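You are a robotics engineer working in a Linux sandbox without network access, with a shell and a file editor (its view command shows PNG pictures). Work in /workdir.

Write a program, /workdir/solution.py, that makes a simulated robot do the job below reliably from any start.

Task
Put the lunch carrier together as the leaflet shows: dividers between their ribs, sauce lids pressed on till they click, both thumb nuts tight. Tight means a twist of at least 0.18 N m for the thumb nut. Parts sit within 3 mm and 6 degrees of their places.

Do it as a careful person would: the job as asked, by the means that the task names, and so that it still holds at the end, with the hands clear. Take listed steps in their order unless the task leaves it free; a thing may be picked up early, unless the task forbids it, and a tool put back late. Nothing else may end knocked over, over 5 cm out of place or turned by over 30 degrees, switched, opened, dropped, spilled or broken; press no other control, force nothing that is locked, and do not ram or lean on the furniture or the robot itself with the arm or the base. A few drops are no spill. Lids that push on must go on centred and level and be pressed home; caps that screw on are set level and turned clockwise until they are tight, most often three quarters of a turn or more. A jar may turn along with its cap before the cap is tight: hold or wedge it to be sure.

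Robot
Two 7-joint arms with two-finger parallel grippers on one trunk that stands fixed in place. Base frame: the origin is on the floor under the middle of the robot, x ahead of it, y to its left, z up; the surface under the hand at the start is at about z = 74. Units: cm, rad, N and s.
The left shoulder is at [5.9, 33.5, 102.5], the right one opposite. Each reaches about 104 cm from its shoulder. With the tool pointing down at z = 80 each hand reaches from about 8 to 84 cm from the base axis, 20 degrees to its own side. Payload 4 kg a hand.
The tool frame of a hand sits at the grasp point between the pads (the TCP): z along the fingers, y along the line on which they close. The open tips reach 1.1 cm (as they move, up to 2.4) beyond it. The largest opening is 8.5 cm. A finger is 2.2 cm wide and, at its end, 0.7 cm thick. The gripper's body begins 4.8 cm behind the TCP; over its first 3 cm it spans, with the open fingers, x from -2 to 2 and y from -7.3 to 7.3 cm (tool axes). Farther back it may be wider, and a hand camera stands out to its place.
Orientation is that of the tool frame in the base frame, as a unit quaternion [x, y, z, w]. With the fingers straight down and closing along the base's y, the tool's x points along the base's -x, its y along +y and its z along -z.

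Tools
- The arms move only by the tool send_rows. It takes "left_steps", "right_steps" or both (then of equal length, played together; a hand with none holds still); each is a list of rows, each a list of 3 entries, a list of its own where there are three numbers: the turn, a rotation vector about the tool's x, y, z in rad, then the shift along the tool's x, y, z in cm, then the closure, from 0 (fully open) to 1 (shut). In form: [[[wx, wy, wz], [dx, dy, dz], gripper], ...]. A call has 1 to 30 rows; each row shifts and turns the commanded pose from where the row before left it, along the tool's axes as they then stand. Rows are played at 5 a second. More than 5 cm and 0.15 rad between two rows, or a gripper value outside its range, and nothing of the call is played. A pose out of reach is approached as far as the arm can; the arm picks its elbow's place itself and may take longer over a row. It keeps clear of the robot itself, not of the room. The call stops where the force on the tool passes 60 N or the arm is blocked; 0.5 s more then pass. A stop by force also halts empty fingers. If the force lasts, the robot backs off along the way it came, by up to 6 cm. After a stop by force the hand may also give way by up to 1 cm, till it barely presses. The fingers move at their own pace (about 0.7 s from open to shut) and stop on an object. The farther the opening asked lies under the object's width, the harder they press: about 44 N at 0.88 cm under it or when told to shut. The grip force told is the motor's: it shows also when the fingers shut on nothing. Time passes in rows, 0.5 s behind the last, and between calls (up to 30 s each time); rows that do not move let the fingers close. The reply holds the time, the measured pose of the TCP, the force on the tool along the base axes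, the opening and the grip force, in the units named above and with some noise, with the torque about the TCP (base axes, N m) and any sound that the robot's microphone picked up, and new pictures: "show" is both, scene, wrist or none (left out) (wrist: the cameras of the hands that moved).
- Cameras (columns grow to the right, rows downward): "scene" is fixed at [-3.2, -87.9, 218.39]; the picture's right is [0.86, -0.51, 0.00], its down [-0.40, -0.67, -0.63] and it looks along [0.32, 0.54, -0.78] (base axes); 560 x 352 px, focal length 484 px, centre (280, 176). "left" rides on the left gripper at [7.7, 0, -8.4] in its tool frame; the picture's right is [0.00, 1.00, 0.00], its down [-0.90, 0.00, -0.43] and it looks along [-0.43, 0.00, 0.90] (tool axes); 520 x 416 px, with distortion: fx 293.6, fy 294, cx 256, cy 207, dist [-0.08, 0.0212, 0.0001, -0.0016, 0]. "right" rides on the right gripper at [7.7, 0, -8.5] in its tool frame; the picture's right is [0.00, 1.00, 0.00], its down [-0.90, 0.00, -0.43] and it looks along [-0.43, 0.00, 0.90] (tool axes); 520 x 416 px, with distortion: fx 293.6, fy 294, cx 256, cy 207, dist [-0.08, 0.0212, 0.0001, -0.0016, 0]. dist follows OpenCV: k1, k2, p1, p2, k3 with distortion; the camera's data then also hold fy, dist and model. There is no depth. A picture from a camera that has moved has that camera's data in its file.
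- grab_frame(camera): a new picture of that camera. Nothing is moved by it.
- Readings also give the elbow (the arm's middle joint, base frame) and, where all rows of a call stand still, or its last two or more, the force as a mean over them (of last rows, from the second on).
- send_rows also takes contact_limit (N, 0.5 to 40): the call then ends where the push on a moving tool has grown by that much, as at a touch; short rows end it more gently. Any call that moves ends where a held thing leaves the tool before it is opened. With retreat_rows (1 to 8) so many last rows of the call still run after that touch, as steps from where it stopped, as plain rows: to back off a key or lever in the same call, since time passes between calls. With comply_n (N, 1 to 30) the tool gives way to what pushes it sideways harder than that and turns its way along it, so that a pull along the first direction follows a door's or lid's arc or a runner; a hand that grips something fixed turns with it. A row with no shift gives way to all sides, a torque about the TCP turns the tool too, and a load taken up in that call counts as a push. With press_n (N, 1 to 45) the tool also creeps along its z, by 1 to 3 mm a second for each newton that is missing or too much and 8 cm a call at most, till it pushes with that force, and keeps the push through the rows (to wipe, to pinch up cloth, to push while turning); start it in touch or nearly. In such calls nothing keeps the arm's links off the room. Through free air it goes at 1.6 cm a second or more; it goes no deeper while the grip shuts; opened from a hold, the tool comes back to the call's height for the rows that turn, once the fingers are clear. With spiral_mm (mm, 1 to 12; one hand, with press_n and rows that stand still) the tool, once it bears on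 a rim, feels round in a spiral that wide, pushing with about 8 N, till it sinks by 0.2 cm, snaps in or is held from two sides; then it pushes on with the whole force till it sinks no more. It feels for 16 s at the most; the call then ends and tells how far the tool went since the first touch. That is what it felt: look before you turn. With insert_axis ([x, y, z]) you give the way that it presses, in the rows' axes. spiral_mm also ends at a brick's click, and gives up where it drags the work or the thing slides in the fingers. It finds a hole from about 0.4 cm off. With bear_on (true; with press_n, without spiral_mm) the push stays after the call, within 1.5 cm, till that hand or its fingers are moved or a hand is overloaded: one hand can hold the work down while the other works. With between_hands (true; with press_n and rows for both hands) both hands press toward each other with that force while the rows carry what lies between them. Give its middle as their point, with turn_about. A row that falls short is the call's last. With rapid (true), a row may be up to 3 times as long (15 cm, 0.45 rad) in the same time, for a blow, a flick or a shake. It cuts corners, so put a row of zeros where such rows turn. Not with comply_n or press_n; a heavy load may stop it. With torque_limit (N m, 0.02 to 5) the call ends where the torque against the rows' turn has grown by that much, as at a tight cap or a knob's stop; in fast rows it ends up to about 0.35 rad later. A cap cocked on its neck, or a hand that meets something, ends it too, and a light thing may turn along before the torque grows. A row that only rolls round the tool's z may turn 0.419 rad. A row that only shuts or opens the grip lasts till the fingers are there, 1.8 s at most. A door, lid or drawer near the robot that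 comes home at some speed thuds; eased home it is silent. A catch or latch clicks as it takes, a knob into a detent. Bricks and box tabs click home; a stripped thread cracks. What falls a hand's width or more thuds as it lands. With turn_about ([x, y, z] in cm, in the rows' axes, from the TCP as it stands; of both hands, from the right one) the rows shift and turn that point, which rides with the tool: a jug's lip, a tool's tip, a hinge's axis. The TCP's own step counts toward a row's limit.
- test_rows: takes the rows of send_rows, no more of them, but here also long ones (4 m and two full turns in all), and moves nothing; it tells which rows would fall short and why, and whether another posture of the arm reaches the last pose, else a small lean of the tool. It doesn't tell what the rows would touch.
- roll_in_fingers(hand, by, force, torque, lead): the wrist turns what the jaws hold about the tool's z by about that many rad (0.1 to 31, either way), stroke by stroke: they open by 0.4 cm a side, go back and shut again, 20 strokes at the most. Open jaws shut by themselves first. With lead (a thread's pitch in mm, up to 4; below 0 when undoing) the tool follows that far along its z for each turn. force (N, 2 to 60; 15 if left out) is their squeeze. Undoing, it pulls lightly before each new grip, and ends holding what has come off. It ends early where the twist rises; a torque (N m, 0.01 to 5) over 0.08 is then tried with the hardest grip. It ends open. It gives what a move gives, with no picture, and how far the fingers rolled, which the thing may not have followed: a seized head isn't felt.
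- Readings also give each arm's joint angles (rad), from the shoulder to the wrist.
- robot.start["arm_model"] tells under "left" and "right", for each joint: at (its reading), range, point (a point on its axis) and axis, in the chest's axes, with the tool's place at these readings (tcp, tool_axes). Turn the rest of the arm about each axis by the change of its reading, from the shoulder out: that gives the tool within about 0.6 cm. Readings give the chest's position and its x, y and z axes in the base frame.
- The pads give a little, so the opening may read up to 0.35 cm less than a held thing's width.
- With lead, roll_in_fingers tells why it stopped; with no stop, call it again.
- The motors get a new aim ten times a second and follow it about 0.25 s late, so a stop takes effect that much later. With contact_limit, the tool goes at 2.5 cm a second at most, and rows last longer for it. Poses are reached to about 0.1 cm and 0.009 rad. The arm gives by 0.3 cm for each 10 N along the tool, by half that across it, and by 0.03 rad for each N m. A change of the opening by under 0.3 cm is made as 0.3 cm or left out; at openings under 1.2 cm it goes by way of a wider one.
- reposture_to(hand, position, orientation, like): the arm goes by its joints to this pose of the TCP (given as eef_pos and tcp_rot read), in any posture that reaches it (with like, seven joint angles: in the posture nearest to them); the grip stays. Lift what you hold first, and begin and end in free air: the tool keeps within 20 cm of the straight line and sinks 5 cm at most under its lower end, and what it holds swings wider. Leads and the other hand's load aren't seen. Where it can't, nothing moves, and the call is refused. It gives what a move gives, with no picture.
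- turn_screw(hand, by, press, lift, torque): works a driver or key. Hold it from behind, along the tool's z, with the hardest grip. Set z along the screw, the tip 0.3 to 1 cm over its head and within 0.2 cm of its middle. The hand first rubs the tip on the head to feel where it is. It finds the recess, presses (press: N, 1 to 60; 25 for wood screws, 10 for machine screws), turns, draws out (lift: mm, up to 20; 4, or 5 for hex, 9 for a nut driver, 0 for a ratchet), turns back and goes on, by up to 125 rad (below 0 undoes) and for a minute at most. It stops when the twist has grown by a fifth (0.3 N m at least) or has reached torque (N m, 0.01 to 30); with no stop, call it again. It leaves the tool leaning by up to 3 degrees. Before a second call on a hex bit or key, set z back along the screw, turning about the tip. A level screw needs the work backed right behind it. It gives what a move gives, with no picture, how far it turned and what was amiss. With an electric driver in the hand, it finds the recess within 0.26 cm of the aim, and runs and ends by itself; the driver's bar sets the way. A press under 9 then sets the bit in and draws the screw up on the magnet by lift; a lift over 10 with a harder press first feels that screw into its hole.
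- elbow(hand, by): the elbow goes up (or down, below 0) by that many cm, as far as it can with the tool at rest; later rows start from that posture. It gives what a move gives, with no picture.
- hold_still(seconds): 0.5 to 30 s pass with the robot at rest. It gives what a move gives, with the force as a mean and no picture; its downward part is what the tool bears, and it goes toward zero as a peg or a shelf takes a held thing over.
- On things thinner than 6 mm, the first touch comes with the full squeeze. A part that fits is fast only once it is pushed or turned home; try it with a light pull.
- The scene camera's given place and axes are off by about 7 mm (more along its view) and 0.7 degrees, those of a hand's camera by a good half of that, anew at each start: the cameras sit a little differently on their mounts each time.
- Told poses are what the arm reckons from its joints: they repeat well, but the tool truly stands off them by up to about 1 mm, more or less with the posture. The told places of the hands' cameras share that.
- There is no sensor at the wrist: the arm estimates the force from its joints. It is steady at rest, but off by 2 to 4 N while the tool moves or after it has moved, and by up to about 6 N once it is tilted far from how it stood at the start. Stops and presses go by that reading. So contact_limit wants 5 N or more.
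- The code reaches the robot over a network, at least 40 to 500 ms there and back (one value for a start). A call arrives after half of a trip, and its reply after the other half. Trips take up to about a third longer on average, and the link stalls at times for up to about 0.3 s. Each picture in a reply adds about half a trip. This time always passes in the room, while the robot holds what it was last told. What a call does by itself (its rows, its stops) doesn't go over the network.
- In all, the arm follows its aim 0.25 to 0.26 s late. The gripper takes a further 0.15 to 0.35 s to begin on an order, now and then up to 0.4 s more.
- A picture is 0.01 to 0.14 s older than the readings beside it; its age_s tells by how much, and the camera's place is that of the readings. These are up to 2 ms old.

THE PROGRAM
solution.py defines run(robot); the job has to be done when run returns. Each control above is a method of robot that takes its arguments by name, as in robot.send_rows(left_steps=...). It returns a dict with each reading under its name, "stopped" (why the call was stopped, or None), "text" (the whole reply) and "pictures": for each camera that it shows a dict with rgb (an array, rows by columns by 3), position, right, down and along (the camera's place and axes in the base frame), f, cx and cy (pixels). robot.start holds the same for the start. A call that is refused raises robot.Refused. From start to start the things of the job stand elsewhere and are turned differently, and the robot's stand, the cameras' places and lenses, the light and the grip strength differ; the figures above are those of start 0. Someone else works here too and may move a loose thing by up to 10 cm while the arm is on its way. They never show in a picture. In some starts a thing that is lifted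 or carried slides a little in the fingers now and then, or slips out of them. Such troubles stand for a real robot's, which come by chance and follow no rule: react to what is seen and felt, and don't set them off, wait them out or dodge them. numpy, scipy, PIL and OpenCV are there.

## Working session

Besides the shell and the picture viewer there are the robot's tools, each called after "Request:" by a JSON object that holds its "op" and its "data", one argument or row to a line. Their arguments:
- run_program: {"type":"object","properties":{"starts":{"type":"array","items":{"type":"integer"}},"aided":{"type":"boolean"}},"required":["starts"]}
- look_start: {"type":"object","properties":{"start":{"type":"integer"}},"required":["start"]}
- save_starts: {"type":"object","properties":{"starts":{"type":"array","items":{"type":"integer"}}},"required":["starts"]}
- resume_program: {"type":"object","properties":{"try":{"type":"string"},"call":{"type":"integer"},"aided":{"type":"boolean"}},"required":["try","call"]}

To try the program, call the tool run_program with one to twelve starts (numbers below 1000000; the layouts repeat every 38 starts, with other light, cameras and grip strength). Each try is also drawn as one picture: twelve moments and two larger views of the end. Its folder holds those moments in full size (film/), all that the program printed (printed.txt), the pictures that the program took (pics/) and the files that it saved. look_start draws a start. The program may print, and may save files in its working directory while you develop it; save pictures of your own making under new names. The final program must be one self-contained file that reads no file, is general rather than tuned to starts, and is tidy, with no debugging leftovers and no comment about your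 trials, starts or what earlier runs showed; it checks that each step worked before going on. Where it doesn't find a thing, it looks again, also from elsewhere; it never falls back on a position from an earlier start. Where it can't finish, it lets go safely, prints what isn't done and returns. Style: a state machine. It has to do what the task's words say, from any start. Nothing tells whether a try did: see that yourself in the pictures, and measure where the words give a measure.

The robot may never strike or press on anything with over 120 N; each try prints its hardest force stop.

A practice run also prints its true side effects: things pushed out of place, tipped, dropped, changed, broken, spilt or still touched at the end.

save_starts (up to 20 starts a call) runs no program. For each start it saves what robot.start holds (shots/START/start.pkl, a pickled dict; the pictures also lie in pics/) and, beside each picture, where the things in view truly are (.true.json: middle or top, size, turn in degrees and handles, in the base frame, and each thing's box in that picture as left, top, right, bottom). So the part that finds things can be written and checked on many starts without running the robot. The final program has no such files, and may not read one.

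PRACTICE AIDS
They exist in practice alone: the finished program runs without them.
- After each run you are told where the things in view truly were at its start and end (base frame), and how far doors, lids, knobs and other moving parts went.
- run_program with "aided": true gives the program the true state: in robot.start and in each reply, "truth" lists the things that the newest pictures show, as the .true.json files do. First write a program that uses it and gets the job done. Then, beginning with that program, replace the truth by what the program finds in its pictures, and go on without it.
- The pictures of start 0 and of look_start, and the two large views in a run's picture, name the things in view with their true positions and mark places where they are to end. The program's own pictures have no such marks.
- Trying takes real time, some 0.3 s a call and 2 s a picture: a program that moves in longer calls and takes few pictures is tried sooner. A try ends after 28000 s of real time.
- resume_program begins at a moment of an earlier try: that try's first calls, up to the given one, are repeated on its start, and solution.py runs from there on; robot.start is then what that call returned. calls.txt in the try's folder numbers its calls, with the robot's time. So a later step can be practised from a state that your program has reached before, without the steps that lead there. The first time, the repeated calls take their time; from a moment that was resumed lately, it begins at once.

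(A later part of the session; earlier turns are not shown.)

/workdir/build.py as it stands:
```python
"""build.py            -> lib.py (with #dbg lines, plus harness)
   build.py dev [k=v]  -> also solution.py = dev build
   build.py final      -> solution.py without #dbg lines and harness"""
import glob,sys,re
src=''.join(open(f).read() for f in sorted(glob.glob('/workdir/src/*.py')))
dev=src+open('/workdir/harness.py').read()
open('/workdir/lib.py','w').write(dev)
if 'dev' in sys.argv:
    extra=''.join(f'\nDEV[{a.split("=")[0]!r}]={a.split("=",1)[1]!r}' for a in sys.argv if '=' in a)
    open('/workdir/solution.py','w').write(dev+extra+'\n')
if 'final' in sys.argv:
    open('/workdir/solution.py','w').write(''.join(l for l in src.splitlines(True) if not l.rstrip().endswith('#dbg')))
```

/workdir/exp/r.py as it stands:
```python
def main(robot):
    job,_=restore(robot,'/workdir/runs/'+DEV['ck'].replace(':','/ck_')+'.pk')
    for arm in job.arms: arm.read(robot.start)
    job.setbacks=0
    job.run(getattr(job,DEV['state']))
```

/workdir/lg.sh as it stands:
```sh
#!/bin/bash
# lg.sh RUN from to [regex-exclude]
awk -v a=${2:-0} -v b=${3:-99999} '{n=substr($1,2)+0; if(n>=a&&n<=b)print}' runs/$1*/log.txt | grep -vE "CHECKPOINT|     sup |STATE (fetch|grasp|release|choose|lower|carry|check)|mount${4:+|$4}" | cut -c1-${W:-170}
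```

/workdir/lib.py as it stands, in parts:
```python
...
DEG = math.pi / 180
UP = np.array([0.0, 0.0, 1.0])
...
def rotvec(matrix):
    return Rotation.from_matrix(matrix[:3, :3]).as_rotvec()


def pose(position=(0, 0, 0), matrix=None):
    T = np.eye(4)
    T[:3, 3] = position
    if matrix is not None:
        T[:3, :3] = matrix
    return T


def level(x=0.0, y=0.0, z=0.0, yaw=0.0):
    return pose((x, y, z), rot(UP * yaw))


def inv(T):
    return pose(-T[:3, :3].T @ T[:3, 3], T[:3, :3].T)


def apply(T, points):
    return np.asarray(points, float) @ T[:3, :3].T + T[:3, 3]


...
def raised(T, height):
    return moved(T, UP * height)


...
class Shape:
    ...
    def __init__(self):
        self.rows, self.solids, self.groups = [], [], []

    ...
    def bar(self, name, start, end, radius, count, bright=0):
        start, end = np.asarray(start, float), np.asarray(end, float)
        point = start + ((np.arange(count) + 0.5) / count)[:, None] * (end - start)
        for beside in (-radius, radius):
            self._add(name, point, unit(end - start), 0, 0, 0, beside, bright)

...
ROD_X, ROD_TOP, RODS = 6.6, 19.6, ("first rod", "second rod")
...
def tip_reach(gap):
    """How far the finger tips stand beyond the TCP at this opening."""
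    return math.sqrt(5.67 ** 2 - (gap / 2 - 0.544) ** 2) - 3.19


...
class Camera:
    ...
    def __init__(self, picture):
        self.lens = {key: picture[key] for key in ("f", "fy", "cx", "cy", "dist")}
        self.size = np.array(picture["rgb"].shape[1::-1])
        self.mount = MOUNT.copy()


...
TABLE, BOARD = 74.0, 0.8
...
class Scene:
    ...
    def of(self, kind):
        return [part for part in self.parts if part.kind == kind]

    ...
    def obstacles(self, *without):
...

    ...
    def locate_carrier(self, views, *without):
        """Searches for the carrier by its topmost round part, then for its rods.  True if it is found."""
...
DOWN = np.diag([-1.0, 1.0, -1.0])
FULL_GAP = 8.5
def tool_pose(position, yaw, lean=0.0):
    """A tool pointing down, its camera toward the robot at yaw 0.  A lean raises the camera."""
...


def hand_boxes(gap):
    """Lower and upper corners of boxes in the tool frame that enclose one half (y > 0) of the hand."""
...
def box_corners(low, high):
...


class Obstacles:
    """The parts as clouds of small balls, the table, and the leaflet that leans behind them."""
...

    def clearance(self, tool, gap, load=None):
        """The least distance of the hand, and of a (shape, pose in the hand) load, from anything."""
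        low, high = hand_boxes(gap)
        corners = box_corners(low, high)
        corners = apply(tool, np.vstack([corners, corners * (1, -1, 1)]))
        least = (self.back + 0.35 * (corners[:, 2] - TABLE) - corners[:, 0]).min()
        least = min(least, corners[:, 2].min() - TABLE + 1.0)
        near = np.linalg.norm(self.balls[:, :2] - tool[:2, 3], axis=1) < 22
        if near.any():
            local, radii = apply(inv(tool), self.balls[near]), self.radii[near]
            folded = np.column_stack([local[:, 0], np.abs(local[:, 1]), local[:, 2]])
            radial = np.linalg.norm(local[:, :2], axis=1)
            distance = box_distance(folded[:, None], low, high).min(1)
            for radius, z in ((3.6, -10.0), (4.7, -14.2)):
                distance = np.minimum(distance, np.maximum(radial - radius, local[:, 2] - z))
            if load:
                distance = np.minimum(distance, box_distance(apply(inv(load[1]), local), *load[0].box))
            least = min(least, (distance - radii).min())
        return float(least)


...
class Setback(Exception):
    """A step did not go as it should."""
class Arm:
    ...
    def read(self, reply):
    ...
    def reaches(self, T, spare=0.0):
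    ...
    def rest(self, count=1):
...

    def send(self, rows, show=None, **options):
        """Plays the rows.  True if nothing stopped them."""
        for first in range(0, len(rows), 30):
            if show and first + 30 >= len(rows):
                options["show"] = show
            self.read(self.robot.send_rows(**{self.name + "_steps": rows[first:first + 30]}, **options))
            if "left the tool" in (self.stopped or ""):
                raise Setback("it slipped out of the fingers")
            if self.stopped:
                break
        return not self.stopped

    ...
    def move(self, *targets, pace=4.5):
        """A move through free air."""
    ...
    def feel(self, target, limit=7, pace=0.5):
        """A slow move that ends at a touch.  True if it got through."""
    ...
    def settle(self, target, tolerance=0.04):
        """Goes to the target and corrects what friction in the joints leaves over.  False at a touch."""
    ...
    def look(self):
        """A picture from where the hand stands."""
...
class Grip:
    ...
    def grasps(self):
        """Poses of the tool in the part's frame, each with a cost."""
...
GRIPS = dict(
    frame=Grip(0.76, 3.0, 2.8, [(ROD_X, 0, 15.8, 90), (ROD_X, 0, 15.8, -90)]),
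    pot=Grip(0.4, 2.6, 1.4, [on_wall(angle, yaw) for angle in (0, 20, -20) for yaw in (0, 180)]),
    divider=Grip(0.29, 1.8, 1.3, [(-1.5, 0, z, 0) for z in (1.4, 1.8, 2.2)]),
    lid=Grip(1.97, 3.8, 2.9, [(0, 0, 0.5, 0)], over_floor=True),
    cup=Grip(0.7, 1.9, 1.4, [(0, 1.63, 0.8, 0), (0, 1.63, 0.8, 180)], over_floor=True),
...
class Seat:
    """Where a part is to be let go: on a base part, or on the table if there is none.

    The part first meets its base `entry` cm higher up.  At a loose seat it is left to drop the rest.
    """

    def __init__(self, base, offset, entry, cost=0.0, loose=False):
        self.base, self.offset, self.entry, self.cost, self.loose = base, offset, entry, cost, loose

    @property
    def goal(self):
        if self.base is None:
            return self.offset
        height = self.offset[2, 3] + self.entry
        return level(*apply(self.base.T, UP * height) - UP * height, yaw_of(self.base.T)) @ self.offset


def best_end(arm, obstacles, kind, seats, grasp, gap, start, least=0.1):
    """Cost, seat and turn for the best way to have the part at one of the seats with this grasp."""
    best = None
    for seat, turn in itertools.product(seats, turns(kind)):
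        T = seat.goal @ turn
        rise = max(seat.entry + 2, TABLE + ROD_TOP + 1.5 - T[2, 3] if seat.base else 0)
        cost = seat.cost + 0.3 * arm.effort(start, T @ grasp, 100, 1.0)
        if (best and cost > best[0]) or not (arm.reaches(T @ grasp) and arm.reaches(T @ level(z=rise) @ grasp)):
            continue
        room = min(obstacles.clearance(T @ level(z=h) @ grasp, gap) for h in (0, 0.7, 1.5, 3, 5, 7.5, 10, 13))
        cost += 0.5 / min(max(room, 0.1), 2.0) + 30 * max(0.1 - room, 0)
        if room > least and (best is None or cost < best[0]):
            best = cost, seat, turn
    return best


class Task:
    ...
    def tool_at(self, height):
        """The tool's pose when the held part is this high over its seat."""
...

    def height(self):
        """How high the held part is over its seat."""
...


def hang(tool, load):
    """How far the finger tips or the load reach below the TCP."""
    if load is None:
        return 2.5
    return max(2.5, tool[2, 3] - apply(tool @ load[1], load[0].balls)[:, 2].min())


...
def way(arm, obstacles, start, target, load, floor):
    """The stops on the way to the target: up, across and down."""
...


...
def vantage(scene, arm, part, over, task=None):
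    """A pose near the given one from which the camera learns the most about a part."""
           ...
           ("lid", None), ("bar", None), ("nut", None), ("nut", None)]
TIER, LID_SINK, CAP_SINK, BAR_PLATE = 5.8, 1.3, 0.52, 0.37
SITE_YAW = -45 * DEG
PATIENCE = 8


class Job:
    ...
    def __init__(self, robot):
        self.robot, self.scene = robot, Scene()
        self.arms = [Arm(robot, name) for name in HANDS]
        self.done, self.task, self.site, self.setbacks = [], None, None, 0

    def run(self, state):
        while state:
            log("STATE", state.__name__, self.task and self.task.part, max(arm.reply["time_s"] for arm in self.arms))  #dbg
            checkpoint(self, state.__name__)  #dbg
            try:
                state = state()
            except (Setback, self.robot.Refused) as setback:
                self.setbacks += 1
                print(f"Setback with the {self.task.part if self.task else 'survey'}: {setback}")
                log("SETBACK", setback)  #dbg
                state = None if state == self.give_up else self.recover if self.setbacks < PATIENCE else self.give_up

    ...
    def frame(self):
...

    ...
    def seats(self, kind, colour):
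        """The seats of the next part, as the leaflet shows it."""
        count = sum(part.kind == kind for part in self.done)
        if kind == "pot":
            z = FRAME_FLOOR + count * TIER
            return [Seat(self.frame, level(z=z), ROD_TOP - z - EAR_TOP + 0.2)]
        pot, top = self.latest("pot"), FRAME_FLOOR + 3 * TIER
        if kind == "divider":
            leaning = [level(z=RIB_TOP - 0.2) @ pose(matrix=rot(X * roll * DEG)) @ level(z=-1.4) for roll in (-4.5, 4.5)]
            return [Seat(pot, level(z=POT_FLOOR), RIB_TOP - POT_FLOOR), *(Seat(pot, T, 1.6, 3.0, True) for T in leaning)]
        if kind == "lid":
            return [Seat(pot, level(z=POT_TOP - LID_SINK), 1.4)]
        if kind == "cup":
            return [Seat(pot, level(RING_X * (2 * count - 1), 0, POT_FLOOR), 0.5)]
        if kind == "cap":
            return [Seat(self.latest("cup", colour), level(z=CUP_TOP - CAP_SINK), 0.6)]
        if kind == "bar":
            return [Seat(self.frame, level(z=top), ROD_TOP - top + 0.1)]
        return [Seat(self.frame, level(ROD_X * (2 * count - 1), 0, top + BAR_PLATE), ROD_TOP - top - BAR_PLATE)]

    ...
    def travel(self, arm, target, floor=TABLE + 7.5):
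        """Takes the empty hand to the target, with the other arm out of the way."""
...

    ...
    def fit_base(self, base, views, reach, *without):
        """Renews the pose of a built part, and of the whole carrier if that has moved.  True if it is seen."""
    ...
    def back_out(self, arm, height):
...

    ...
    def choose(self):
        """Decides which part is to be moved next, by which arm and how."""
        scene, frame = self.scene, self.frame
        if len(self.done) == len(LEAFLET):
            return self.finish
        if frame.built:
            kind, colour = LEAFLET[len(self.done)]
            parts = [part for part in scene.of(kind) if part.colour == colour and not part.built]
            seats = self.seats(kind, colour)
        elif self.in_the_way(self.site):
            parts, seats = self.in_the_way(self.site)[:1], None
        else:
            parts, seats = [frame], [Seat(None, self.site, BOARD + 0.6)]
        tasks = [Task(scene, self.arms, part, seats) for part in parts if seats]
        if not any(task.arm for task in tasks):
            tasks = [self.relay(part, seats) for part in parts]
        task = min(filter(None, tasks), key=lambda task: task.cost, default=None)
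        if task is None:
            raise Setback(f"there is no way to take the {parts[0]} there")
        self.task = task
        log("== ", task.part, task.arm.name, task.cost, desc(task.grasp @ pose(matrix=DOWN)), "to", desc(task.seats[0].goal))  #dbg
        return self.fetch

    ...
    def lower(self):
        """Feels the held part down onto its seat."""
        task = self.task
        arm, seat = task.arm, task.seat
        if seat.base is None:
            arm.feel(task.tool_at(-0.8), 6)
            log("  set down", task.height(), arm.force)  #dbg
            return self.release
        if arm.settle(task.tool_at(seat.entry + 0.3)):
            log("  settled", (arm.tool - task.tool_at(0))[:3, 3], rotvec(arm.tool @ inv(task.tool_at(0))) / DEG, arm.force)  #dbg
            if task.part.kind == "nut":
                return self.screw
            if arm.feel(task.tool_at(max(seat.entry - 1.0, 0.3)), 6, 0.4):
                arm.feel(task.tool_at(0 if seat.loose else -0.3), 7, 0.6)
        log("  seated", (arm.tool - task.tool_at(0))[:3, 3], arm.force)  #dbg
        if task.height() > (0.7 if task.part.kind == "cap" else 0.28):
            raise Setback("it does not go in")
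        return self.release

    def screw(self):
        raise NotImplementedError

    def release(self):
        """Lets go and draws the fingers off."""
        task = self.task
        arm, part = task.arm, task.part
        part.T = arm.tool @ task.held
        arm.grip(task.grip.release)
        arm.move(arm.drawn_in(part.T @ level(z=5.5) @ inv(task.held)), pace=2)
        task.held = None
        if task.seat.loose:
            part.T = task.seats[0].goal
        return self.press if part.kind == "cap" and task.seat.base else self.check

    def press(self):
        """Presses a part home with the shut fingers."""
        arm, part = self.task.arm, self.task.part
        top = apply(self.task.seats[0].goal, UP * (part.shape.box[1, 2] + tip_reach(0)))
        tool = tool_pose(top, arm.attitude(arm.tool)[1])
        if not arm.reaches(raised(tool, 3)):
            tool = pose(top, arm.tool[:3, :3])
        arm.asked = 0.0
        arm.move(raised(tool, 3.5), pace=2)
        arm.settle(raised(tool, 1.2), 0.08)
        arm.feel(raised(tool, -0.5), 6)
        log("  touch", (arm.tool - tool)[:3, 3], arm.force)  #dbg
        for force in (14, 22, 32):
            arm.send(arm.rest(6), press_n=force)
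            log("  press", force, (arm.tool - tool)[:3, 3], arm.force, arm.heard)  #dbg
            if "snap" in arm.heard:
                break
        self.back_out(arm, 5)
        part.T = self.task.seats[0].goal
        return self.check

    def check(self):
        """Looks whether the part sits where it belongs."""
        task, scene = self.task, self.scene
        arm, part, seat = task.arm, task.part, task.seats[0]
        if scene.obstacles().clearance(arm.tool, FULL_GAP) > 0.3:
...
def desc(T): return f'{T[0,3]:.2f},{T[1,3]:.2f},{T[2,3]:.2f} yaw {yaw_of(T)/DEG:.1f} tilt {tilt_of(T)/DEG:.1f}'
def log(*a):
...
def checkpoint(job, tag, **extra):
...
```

Request:
{"op": "resume_program", "data": {
  "try": "016_start7",
  "call": 465,
  "aided": true
}}

```text
start 7: the program ran to its end; ended at 1116 s after 64 calls; force stops 0; side effects: vianda nut1 is still touched; picture: runs/019_start7/film.png
truly, at the start (base frame, cm): lunch carrier frame middle [71.3, 16.3, 83.8], turned -172.0 degrees; blue enamel pot middle [75.8, 34.8, 77.5], turned -44.0 degrees; steel pot lid middle [80.2, -7.9, 75.6], turned -92.0 degrees; pot divider middle [69.3, -22.1, 76.5], turned -92.0 degrees; white enamel pot middle [56.0, 52.1, 77.5], turned 78.0 degrees; steel pot lid middle [79.8, -22.4, 75.6], turned -92.0 degrees; pot divider middle [63.8, -21.9, 76.5], turned -92.0 degrees; red enamel pot middle [75.6, 49.5, 77.5], turned -44.0 degrees; steel pot lid middle [66.4, -7.5, 75.6], turned -92.0 degrees; yellow sauce cup middle [63.0, 38.1, 76.1], turned -89.0 degrees; orange sauce cup middle [57.8, 12.3, 75.3], turned -35.0 degrees; handle bar middle [56.4, -8.7, 77.2], turned -92.0 degrees; yellow sauce lid middle [55.6, 30.7, 75.4], turned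 -179.0 degrees; thumb nut middle [56.8, -21.2, 75.6], turned 178.0 degrees; orange sauce lid middle [55.5, 37.9, 75.4], turned -179.0 degrees; thumb nut middle [56.7, -27.0, 75.6], turned 178.0 degrees
truly, at the end (base frame, cm): lunch carrier frame middle [48.2, 6.6, 83.8], turned 69.0 degrees; blue enamel pot middle [48.3, 6.5, 77.3], turned -111.0 degrees; steel pot lid middle [48.1, 6.5, 90.9], turned -155.0 degrees; white enamel pot middle [48.2, 6.6, 83.0], turned 68.0 degrees; steel pot lid middle [48.2, 6.5, 85.2], turned -173.0 degrees; red enamel pot middle [48.1, 6.5, 88.8], turned -111.0 degrees; steel pot lid middle [48.3, 6.4, 79.4], turned -147.0 degrees; handle bar middle [48.2, 7.1, 95.1], turned -112.0 degrees; thumb nut middle [50.6, 12.7, 92.9], turned -137.0 degrees; enamel pot board middle [67.4, 42.1, 74.4], turned -89.0 degrees; pot lid board middle [69.8, -16.4, 75.1], turned -89.0 degrees
```

```bash
cd /workdir && cut -c1-170 runs/019_start7/log.txt | grep -v CHECK
```

```text
[469] touch h 0.72 yaw -45.08 [ 0.4 -0.3  0.5] [0.02 0.2  0.14] 2.39  [([55.1, 8.1, 83.8], 135.0, 0), ([50.4, 12.7, 93.7], -158.0, 0)]
[470] stroke 0 True [-0.02  0.01 -0.02] -100.23 [ 0.  -1.1  0.1] [0.04 0.02 0.03] 2.39
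[472] stroke 1 True [-0.04 -0.03 -0.01] -100.14 [ 1.5 -2.2  0.9] [0.2  0.33 0.11] 2.6
[474] stroke 2 True [-0.02  0.03 -0.21] -99.98 [ 0.5  1.2 -1.4] [-0.07  0.22  0.06] 2.39
[476] stroke 3 True [-0.06  0.    0.09] -99.98 [-0.7  1.1  1.5] [0.33 0.23 0.  ] 2.6
[478] stroke 4 True [ 0.05 -0.08 -0.4 ] -99.98 [ 0.   1.1 -4.4] [ 0.04  0.21 -0.08] 2.44
[480] stroke 5 True [-0.07  0.04  0.04] -100.14 [-0.1  2.5  3.9] [ 0.1   0.39 -0.03] 2.6
[482] stroke 6 True [ 0.06 -0.11 -0.48] -99.98 [ 1.7  1.3 -6.3] [0.12 0.56 0.03] 2.39
[484] stroke 7 True [-0.04  0.    0.01] -99.82 [-0.4  3.8  4.6] [-0.17  0.45 -0.06] 2.6
[486] stroke 8 True [ 0.09 -0.07 -0.62] -100.55 [-1.3  0.2 -4.6] [ 0.04 -0.09  0.13] 2.44
[488] stroke 9 True [ 0.06  0.08 -0.06] -99.66 [-0.6  1.9  3.3] [0.07 0.29 0.02] 2.55
[490] stroke 10 True [ 0.05 -0.13 -0.64] -100.39 [-0.4  1.8 -4.6] [ 0.02  0.34 -0.06] 2.48
[492] stroke 11 True [-0.02  0.05 -0.21] -99.98 [ 2.6 -1.   5.1] [-0.26  0.22 -0.06] 2.55
[494] stroke 12 True [-0.07 -0.07 -0.78] -100.39 [-1.2  0.4 -5.7] [ 0.18  0.2  -0.04] 2.53
[496] stroke 13 True [-0.04 -0.04 -0.16] -100.14 [-0.7 -2.6  4. ] [ 0.02  0.33 -0.07] 2.39
[498] stroke 14 True [-0.07 -0.06 -0.87] -100.14 [-0.9  1.7 -2.7] [0.03 0.38 0.07] 2.6
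[499] x h -0.09 yaw -100.14 [-0.3 -0.4 -4.9] [0.13 0.23 0.01] 2.6  [([54.8, 7.8, 83.9], 132.0, 0), ([50.4, 12.6, 93.2], 37.0, 0)]
[501] stroke 15 True [-0.06 -0.06 -0.35] -100.14 [-1.9  0.5  4.6] [0.12 0.48 0.05] 2.39
[502] x h 0.37 yaw -100.25 [-1.3  0.9  5. ] [0.06 0.49 0.05] 2.39  [([54.8, 7.8, 83.8], 132.0, 0), ([50.3, 12.7, 93.1], -77.0, 0)]
[504] stroke 16 True [-0.04 -0.06 -0.88] -99.82 [-0.9  1.1 -5.8] [ 0.03 -0.02  0.08] 2.6
[505] x h -0.11 yaw -99.72 [-1.9  1.7 -5. ] [0.02 0.04 0.08] 2.6  [([54.8, 7.8, 83.8], 132.0, 0), ([50.4, 12.7, 93.1], 173.0, 0)]
[507] stroke 17 True [-0.03 -0.01 -0.57] -100.14 [1.  0.7 0.9] [-0.07  0.37 -0.05] 2.39
[508] x h 0.15 yaw -99.98 [0.8 2.7 1.8] [-0.12  0.42 -0.06] 2.39  [([54.8, 7.9, 83.8], 132.0, 0), ([50.4, 12.8, 93.0], 59.0, 0)]
[510] stroke 18 True [ 0.07  0.01 -0.78] -100.3 [-0.4  0.8  0.1] [0.16 0.38 0.14] 2.6
[511] x h -0.06 yaw -100.23 [-0.4  1.1  0.1] [0.12 0.44 0.12] 2.6  [([54.9, 7.7, 83.8], 132.0, 0), ([50.4, 12.6, 92.9], -51.0, 0)]
[513] stroke 19 True [ 0.03 -0.09 -0.56] -100.23 [-1.3 -1.   2.4] [-0.02  0.44  0.03] 2.39
[514] x h 0.16 yaw -100.23 [-0.3 -0.7  3.3] [0.01 0.43 0.01] 2.39  [([54.8, 7.7, 83.8], 132.0, 0), ([50.4, 12.6, 92.9], -166.0, 0)]
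[516] stroke 20 True [-0.03  0.07 -1.05] -99.82 [ 0.8 -1.8 -7.3] [0.14 0.06 0.01] 2.6
[517] x h -0.32 yaw -99.94 [ 0.5 -1.8 -7.6] [0.1  0.12 0.  ] 2.6  [([54.8, 7.8, 83.8], 132.0, 0), ([50.4, 12.7, 92.9], 84.0, 0)]
[519] stroke 21 True [-0.04 -0.05 -0.57] -100.3 [0.3 1.8 1.8] [0.18 0.32 0.13] 2.44
[520] x h 0.14 yaw -100.28 [0.1 1.2 2.2] [0.21 0.3  0.13] 2.44  [([54.8, 7.8, 83.8], 132.0, 0), ([50.4, 12.7, 92.8], -31.0, 0)]
[522] stroke 22 True [ 0.1  -0.21 -1.02] -100.39 [ 1.7 -1.5  0.5] [-0.02  0.37  0.13] 2.39
[523] x h -0.3 yaw -100.35 [ 1.6 -2.2  0.3] [-0.01  0.36  0.06] 2.39  [([49.8, 6.2, 83.8], 84.0, 0), ([50.5, 12.7, 92.8], -122.0, 0)]
[525] slow True [0.12 0.4  0.14] h -0.3 yaw -105.4 [ 2.7 -4.2 -0.6] [0.15 0.47 0.12] 2.39  [([49.3, 6.2, 83.8], 79.0, 0), ([50.6, 12.7, 92.8], -127.0, 0)]
[527] slow True [0.04 0.17 0.02] h -0.28 yaw -110.31 [ 1.6 -3.7 -1.5] [0.02 0.2  0.02] 2.39  [([48.8, 6.4, 83.8], 74.0, 1), ([50.6, 12.7, 92.8], -132.0, 1)]
[529] slow True [0.03 0.2  0.05] h -0.27 yaw -115.56 [ 1.9 -3.6  0.6] [0.   0.2  0.05] 2.39  [([48.2, 6.6, 83.8], 69.0, 1), ([50.6, 12.7, 92.9], -137.0, 1)]
[529] END real 636.72 cpu 0.87
```

```bash
cd /workdir
cat > ed.py <<'E'
B,C,D,E,F,G,H=['/workdir/src/'+n+'.py' for n in 'b_shapes c_edges d_fit e_find f_arm g_plan h_job'.split()]
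def sub(p,a,b,n=1):
    s=open(p).read(); assert s.count(a)>=1,(p,a); open(p,'w').write(s.replace(a,b) if n==0 else s.replace(a,b,n))
def between(p,a,b,new):
    s=open(p).read(); i=s.index(a); j=s.index(b,i+1) if b else len(s); open(p,'w').write(s[:i]+new+s[j:])
E
python - <<'E'
from ed import *
sub(F,'''    def clearance(self, tool, gap, load=None):''','''    def with_hand(self, tools, gap):
        """Adds the other hand in each of these poses."""
        corners = box_corners(*hand_boxes(gap))
        points = np.vstack([corners, corners * (1, -1, 1), np.outer(np.arange(-35, -10, 2.5), UP)])
        radii = np.where(np.arange(len(points)) < 2 * len(corners), 0.3, 4.7)
        self.balls = np.vstack([self.balls, *(apply(tool, points) for tool in tools)])
        self.radii = np.hstack([self.radii, *(radii for _ in tools)])
        return self

    def clearance(self, tool, gap, load=None):''')
sub(F,'''    def send(self, rows, show=None, **options):''','''    def roll(self, angle, step, lead=0.0):
        """Rows that turn the tool about its own axis, and advance it by the lead for each full turn."""
        count = max(1, math.ceil(abs(angle) / step))
        return [[[0.0, 0.0, angle / count], [0.0, 0.0, lead * angle / count / (2 * math.pi)], self.closure]] * count

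    def regrip(self, opening, angle):
        """Rows that open the fingers, turn the tool about its own axis and shut them again."""
        self.asked = opening
        rows = self.rest() + self.roll(angle, 0.33)
        self.asked = 0.0
        return rows + self.rest()

    def send(self, rows, show=None, **options):''')
sub(G,'''    def __init__(self, base, offset, entry, cost=0.0, loose=False):
        self.base, self.offset, self.entry, self.cost, self.loose = base, offset, entry, cost, loose
''','''    def __init__(self, base, offset, entry, cost=0.0, loose=False, swing=0.0):
        self.base, self.offset, self.entry, self.cost, self.loose, self.swing = base, offset, entry, cost, loose, swing
''')
sub(G,'''    The part first meets its base `entry` cm higher up.  At a loose seat it is left to drop the rest.
''','''    The part first meets its base `entry` cm higher up.  At a loose seat it is left to drop the rest.
    A part that is screwed on is turned by `swing` to either side.
''')
sub(G,'''        if (best and cost > best[0]) or not (arm.reaches(T @ grasp) and arm.reaches(T @ level(z=rise) @ grasp)):
            continue
        room = min(obstacles.clearance(T @ level(z=h) @ grasp, gap) for h in (0, 0.7, 1.5, 3, 5, 7.5, 10, 13))
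''','''        tools = [T @ level(yaw=angle) @ grasp for angle in {-seat.swing, 0.0, seat.swing}]
        if (best and cost > best[0]) or not all(map(arm.reaches, [*tools, T @ level(z=rise) @ grasp])):
            continue
        tools += [T @ level(z=h) @ grasp for h in (0.7, 1.5, 3, 5, 7.5, 10, 13)]
        room = min(obstacles.clearance(tool, gap) for tool in tools)
''')
sub(G,'''def hang(tool, load):''','''def brace(arm, obstacles, nut):
    """The leaning pose in which the arm can hold a nut with the most room round the hand."""
    best = (0.2, None)
    for yaw, lean in itertools.product(range(0, 360, 15), (-35, -25, 25, 35)):
        tips = nut.T[:3, 3] + UP * (0.35 + 1.1 * math.sin(abs(lean) * DEG))
        tool = tool_pose(tips, yaw * DEG, lean * DEG) @ level(z=-tip_reach(GRIPS["nut"].width))
        if arm.reaches(tool, 0.5) and arm.reaches(raised(tool, 5)):
            room = min(min(each.clearance(raised(tool, h), 4.0) for h in (0, 2.5, 5)) * weight for each, weight in obstacles)
            best = max(best, (room, tool), key=lambda entry: entry[0])
    log("  brace", best[0], best[1] is not None and desc(best[1] @ pose(matrix=DOWN)))  #dbg
    if best[1] is None:
        raise Setback("the other hand cannot hold the carrier")
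    return best[1]


def hang(tool, load):''')
sub(H,"PATIENCE = 8\n","PITCH, SLACK, SWING, TIGHT = 0.125, 0.17, 50 * DEG, 0.35\nPATIENCE = 8\n")
sub(H,'''        return [Seat(self.frame, level(ROD_X * (2 * count - 1), 0, top + BAR_PLATE), ROD_TOP - top - BAR_PLATE)]''','''        z = top + BAR_PLATE + SLACK
        return [Seat(self.frame, level(ROD_X * (2 * count - 1), 0, z), ROD_TOP - z, swing=SWING)]''')
sub(H,"TIER, LID_SINK, CAP_SINK, BAR_PLATE = 5.8, 1.3, 0.52, 0.37","TIER, LID_SINK, CAP_SINK, BAR_PLATE = 5.78, 1.34, 0.52, 0.37")
sub(H,'''            if task.part.kind == "nut":
                return self.screw''','''            if seat.swing:
                return self.screw''')
between(H,'    def screw(self):','    def release(self):','''    def screw(self):
        """Sets the nut on its rod and runs it down to just above the bar, which one nut alone would tip."""
        task = self.task
        arm = task.arm
        arm.feel(task.tool_at(0.1), 5, 0.3)
        log("  on rod", task.height(), arm.force)  #dbg
        if task.height() > task.seat.entry - 0.4:
            raise Setback("it does not go on")
        strokes = round(max(task.height(), 0.0) / PITCH * math.pi / SWING)
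        rows = arm.roll(SWING, 0.25, PITCH)
        for stroke in range(strokes, 0, -1):
            rows += arm.regrip(task.grip.release, -2 * SWING) + arm.roll(SWING * min(stroke, 2), 0.25, PITCH)
        if not arm.send(rows):
            raise Setback("it jams")
        log("  run down", strokes, task.height(), arm.force)  #dbg
        return self.release

    def tighten(self):
        """One hand tightens a nut while the other holds the carrier by the other nut."""
        scene, grip = self.scene, GRIPS["nut"]
        nuts = sorted(scene.of("nut"), key=lambda nut: -nut.T[1, 3])
        k = (1, 0, 1)[self.tightened]
        arm, nut, helper, other = self.arms[k], nuts[k], self.arms[1 - k], nuts[1 - k]
        self.task, grasp = None, next(grip.grasps())[0]
        end = best_end(arm, scene.obstacles(nut), "nut", [Seat(None, nut.T, 4, swing=SWING)], grasp, grip.release, arm.tool)
        if end is None:
            raise Setback("the nut cannot be reached")
        grasp = end[2] @ grasp
        arm.asked = FULL_GAP
        views = []
        for tool in (vantage(scene, arm, self.frame, raised(nut.T @ grasp, 6)), raised(nut.T @ grasp, 6)):
            self.travel(arm, tool)
            views.append(arm.look())
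        if not self.fit_base(self.frame, views, 0.6):
            scene.locate_carrier(views)
            raise Setback("the carrier has moved")
        for each in nuts:
            x = math.copysign(ROD_X, apply(inv(self.frame.T), each.T[:3, 3])[0])
            each.T[:3, 3] = apply(self.frame.T, (x, 0, each.T[2, 3] - self.frame.T[2, 3]))
        sweep = [nut.T @ level(z=z, yaw=angle * SWING) @ grasp for z in (0, 3, 6) for angle in (-1, -0.5, 0, 0.5, 1)]
        hold = brace(helper, [(scene.obstacles(other), 5), (Obstacles([], scene.back).with_hand(sweep, grip.release), 1)], other)
        helper.asked = 4.0
        helper.move(*way(helper, scene.obstacles(), helper.tool, raised(hold, 4), None, TABLE + 7.5))
        for hand, tool in ((helper, hold), (arm, nut.T @ grasp)):
            hand.asked = 3.8
            hand.move(raised(tool, 2), pace=2)
            hand.settle(raised(tool, 2), 0.06)
            if not hand.feel(tool, 8) and np.linalg.norm((hand.tool - tool)[:3, 3]) > 0.35:
                raise Setback("the fingers met something")
        for hand in (helper, arm):
            hand.grip(0.0)
            log("  on nut", hand.name, hand.gap, hand.force)  #dbg
            if abs(hand.gap - grip.width) > 0.35:
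                raise Setback("the fingers did not close on the nut")
        checkpoint(self, "strokes")  #dbg
        wound, tight = 0.0, False
        for _ in range(14):
            arm.send(arm.regrip(grip.release, -SWING - wound) + arm.rest(2))
            start, slack = arm.tool, arm.torque[2]
            arm.send(arm.roll(2 * SWING, 0.1, PITCH), torque_limit=TIGHT)
            wound, stopped = rotvec(inv(start) @ arm.tool)[2] - SWING, arm.stopped
            arm.send(arm.rest(3))
            log("  stroke", (wound + SWING) / DEG, slack, arm.torque, arm.force, helper.force, arm.gap, arm.heard, stopped or "")  #dbg
            if stopped:
                tight = True
                break
        for hand in (arm, helper):
            hand.grip(3.6)
            self.back_out(hand, 6)
        helper.move(*way(helper, scene.obstacles(), helper.tool, helper.parking, None, TABLE + 7.5))
        if not tight:
            raise Setback("the nut does not come tight")
        self.tightened += 1
        return self.choose

''')
sub(H,'''            return self.finish
        if frame.built:''','''            return self.tighten if self.tightened < 3 else self.finish
        if frame.built:''')
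sub(H,"self.done, self.task, self.site, self.setbacks = [], None, None, 0","self.done, self.task, self.site, self.setbacks, self.tightened = [], None, None, 0, 0")
sub(H,"self.task.part if self.task else 'survey'","self.task.part if self.task else 'carrier'")
sub('exp/r.py',"    job.setbacks=0\n","""    job.setbacks=0
    if not hasattr(job,'tightened'):
        job.tightened=0
        if job.task and job.task.part.kind=='nut': job.task.seats=job.seats('nut',None); job.task.seat=job.task.seats[0]
""")
E
python build.py dev script=r ck=016_start7:465 state=screw
```

```text
(no output)
```

Request:
{"op": "resume_program", "data": {
  "try": "016_start7",
  "call": 465,
  "aided": true
}}

```text
start 7: the program ran to its end; ended at 1301 s after 130 calls; force stops 0; side effects: none; picture: runs/020_start7/film.png
truly, at the start (base frame, cm): lunch carrier frame middle [71.3, 16.3, 83.8], turned -172.0 degrees; blue enamel pot middle [75.8, 34.8, 77.5], turned -44.0 degrees; steel pot lid middle [80.2, -7.9, 75.6], turned -92.0 degrees; pot divider middle [69.3, -22.1, 76.5], turned -92.0 degrees; white enamel pot middle [56.0, 52.1, 77.5], turned 78.0 degrees; steel pot lid middle [79.8, -22.4, 75.6], turned -92.0 degrees; pot divider middle [63.8, -21.9, 76.5], turned -92.0 degrees; red enamel pot middle [75.6, 49.5, 77.5], turned -44.0 degrees; steel pot lid middle [66.4, -7.5, 75.6], turned -92.0 degrees; yellow sauce cup middle [63.0, 38.1, 76.1], turned -89.0 degrees; orange sauce cup middle [57.8, 12.3, 75.3], turned -35.0 degrees; handle bar middle [56.4, -8.7, 77.2], turned -92.0 degrees; yellow sauce lid middle [55.6, 30.7, 75.4], turned -179.0 degrees; thumb nut middle [56.8, -21.2, 75.6], turned 178.0 degrees; orange sauce lid middle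 [55.5, 37.9, 75.4], turned -179.0 degrees; thumb nut middle [56.7, -27.0, 75.6], turned 178.0 degrees
truly, at the end (base frame, cm): lunch carrier frame middle [54.7, 8.1, 83.8], turned 133.0 degrees; blue enamel pot middle [54.8, 8.0, 77.2], turned -47.0 degrees; steel pot lid middle [54.8, 8.0, 90.9], turned -90.0 degrees; white enamel pot middle [54.8, 8.1, 83.0], turned 133.0 degrees; steel pot lid middle [54.8, 8.1, 85.2], turned -109.0 degrees; red enamel pot middle [54.8, 8.1, 88.7], turned -47.0 degrees; steel pot lid middle [54.9, 8.0, 79.4], turned -82.0 degrees; handle bar middle [54.8, 8.0, 94.1], turned -47.0 degrees; thumb nut middle [50.2, 12.9, 93.1], turned 57.0 degrees; enamel pot board middle [67.4, 42.1, 74.4], turned -89.0 degrees
Setback with the nut: it is not where it was put
Setback with the nut: it has moved in the fingers
Setback with the nut: it has moved in the fingers
Setback with the nut: it has moved in the fingers
Setback with the nut: it has moved in the fingers
Setback with the nut: it has moved in the fingers
Setback with the nut: it has moved in the fingers
Setback with the nut: it has moved in the fingers
Not done: nut, nut
```

```bash
cd /workdir && W=200 ./lg.sh 020_start7 0 9999 "held|last look"
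```

```text
[465] STATE screw nut 935.9
[468]   on rod 0.6 [1.2 0.7 1. ]
[477]   run down 17 0.63 [0.1 3.9 1.2]
[484]   refit nut 50.25,12.86,92.31 yaw 29.6 tilt 0.7 moved [-0.02  0.05 -0.56] sup 0.38 108 [0.05 0.04 0.05]
[484] SETBACK it is not where it was put
[484] STATE recover nut 1035.9
[486] STATE search nut 1039.4
[491]     candidates nut ['0.22 40.93,-2.82,72.62 yaw -3.0 tilt 0.2']
[491]     candidates nut ['0.00 55.25,5.56,90.25 yaw -53.5 tilt 120.0']
[497]     candidates nut ['0.22 50.23,12.58,72.99 yaw 3.0 tilt 2.1', '0.22 53.93,12.49,74.51 yaw 3.1 tilt 7.0', '0.08 42.55,30.45,74.83 yaw 3.0 tilt 2.0']
[497]     candidates nut ['0.29 49.09,13.71,75.10 yaw 54.1 tilt 103.9', '0.20 44.61,20.75,89.74 yaw -77.3 tilt 89.2', '0.19 45.30,21.50,97.60 yaw -18.9 tilt 82.4', '0.18 50.39,9.75,77.47 yaw 32.9 tilt
[505]     candidates nut ['0.25 57.78,1.54,72.76 yaw -3.0 tilt 2.0', '0.19 50.77,6.65,73.44 yaw -3.0 tilt 0.6']
[505]     candidates nut []
[512]     candidates nut ['0.23 46.66,16.68,74.79 yaw -3.0 tilt 0.6']
[512]     candidates nut ['0.64 44.01,9.02,80.64 yaw 21.8 tilt 90.9', '0.20 50.71,11.87,92.30 yaw 60.4 tilt 90.1']
[519]     candidates nut ['0.47 51.77,10.59,74.11 yaw -3.0 tilt 0.4', '0.09 41.65,18.41,75.67 yaw 3.0 tilt 1.4', '0.00 52.25,7.11,74.00 yaw -3.0 tilt 0.0']
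[519]     candidates nut ['0.33 48.32,10.86,74.93 yaw 65.4 tilt 93.9', '0.27 50.08,9.79,74.79 yaw 47.1 tilt 84.1', '0.09 49.46,6.35,74.97 yaw -2.4 tilt 68.7']
[519]   located nut 51.77,10.59,74.11 yaw -3.0 tilt 0.4 0.47
[519]   refit frame 54.76,7.99,74.06 yaw -46.9 tilt 0.1 moved [-0.32  0.01  0.14] sup 0.53 228 [0.03 0.03 0.05]
[519] ==  nut right 3.73 0.00,0.00,2.84 yaw -75.0 tilt 0.0 to 50.25,12.84,92.39 yaw -46.9 tilt 0.0
[522]   refit nut 56.84,-21.23,74.83 yaw 2.9 tilt 1.6 moved [0.05 0.09 0.07] sup 0.56 54 [0.09 0.05 0.21]
[524]   refit nut 56.79,-21.25,74.73 yaw 2.9 tilt 0.8 moved [-0.06 -0.01 -0.1 ] sup 0.59 108 [0.05 0.05 0.06]
[528]   at grasp [ 0.   -0.01 -0.01] gap 2.39 38.0
[532]   refit frame 54.98,8.18,74.05 yaw -44.4 tilt 0.2 moved [ 0.23  0.19 -0.  ] sup 0.49 36 [0.09 0.09 0.15]
[534] SETBACK it has moved in the fingers
[534] STATE recover nut 1185.4
[538]   refit frame 54.73,8.02,73.98 yaw -47.2 tilt 0.1 moved [-0.25 -0.17 -0.07] sup 0.52 51 [0.06 0.07 0.07]
[540] SETBACK it has moved in the fingers
[540] STATE recover nut 1195.6
[544]   refit frame 54.75,8.01,73.95 yaw -47.1 tilt 0.1 moved [ 0.02 -0.01 -0.03] sup 0.56 45 [0.06 0.07 0.08]
[546] SETBACK it has moved in the fingers
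[546] STATE recover nut 1205.8
[550]   refit frame 54.76,8.01,73.94 yaw -47.1 tilt 0.1 moved [ 0.    0.   -0.01] sup 0.57 46 [0.07 0.07 0.07]
[552] SETBACK it has moved in the fingers
[552] STATE recover nut 1216.1
[558]   set down 0.97 [0.5 0.1 1.3]
[565]   refit nut 61.24,-9.94,74.79 yaw 44.9 tilt 0.5 moved [ 0.16 -0.02 -0.19] sup 0.51 108 [0.04 0.04 0.04]
[565] ==  nut right 4.2 0.00,0.00,2.84 yaw -105.0 tilt 0.0 to 50.26,12.88,92.27 yaw -47.1 tilt 0.0
[567]   refit nut 61.29,-9.92,74.84 yaw 44.9 tilt 0.5 moved [0.05 0.02 0.05] sup 0.67 54 [0.07 0.06 0.2 ]
[569]   refit nut 61.26,-9.93,74.78 yaw 44.9 tilt 0.5 moved [-0.02 -0.01 -0.06] sup 0.67 108 [0.05 0.04 0.06]
[573]   at grasp [ 0.05 -0.03  0.01] gap 2.55 37.9
[577]   refit frame 54.76,8.01,73.92 yaw -47.1 tilt 0.0 moved [-0.   -0.   -0.02] sup 0.6 61 [0.06 0.06 0.07]
[579] SETBACK it has moved in the fingers
[579] STATE recover nut 1272.2
[583] SETBACK it has moved in the fingers
[583] STATE recover nut 1278.2
[587]   refit frame 54.71,8.04,73.93 yaw -47.1 tilt 0.0 moved [-0.05  0.03  0.01] sup 0.57 60 [0.06 0.06 0.08]
[589] SETBACK it has moved in the fingers
[589] STATE give_up nut 1287.5
[595] END real 660.3 cpu 26.69
```

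```bash
cd /workdir && ls && wc -l src/*
```

```text
__pycache__
build.py
d0.pkl
dbg.py
dev.py
ed.py
exp
fing.py
fits.py
geo.pkl
geo.py
gfit.py
harness.py
lg.sh
lib.py
montage.py
old_g_job.py.txt
pics
rect.py
runs
shots
show.py
solution.py
src
start0
surv.py
t.py
t1.py
t10.py
t2.py
t3.py
t4.py
t5.py
t6.py
t7.py
t8.py
t9.py
tab.py
v
   80 src/a_base.py
  232 src/b_shapes.py
  166 src/c_edges.py
  163 src/d_fit.py
  302 src/e_find.py
  262 src/f_arm.py
  194 src/g_plan.py
  530 src/h_job.py
 1929 total
```

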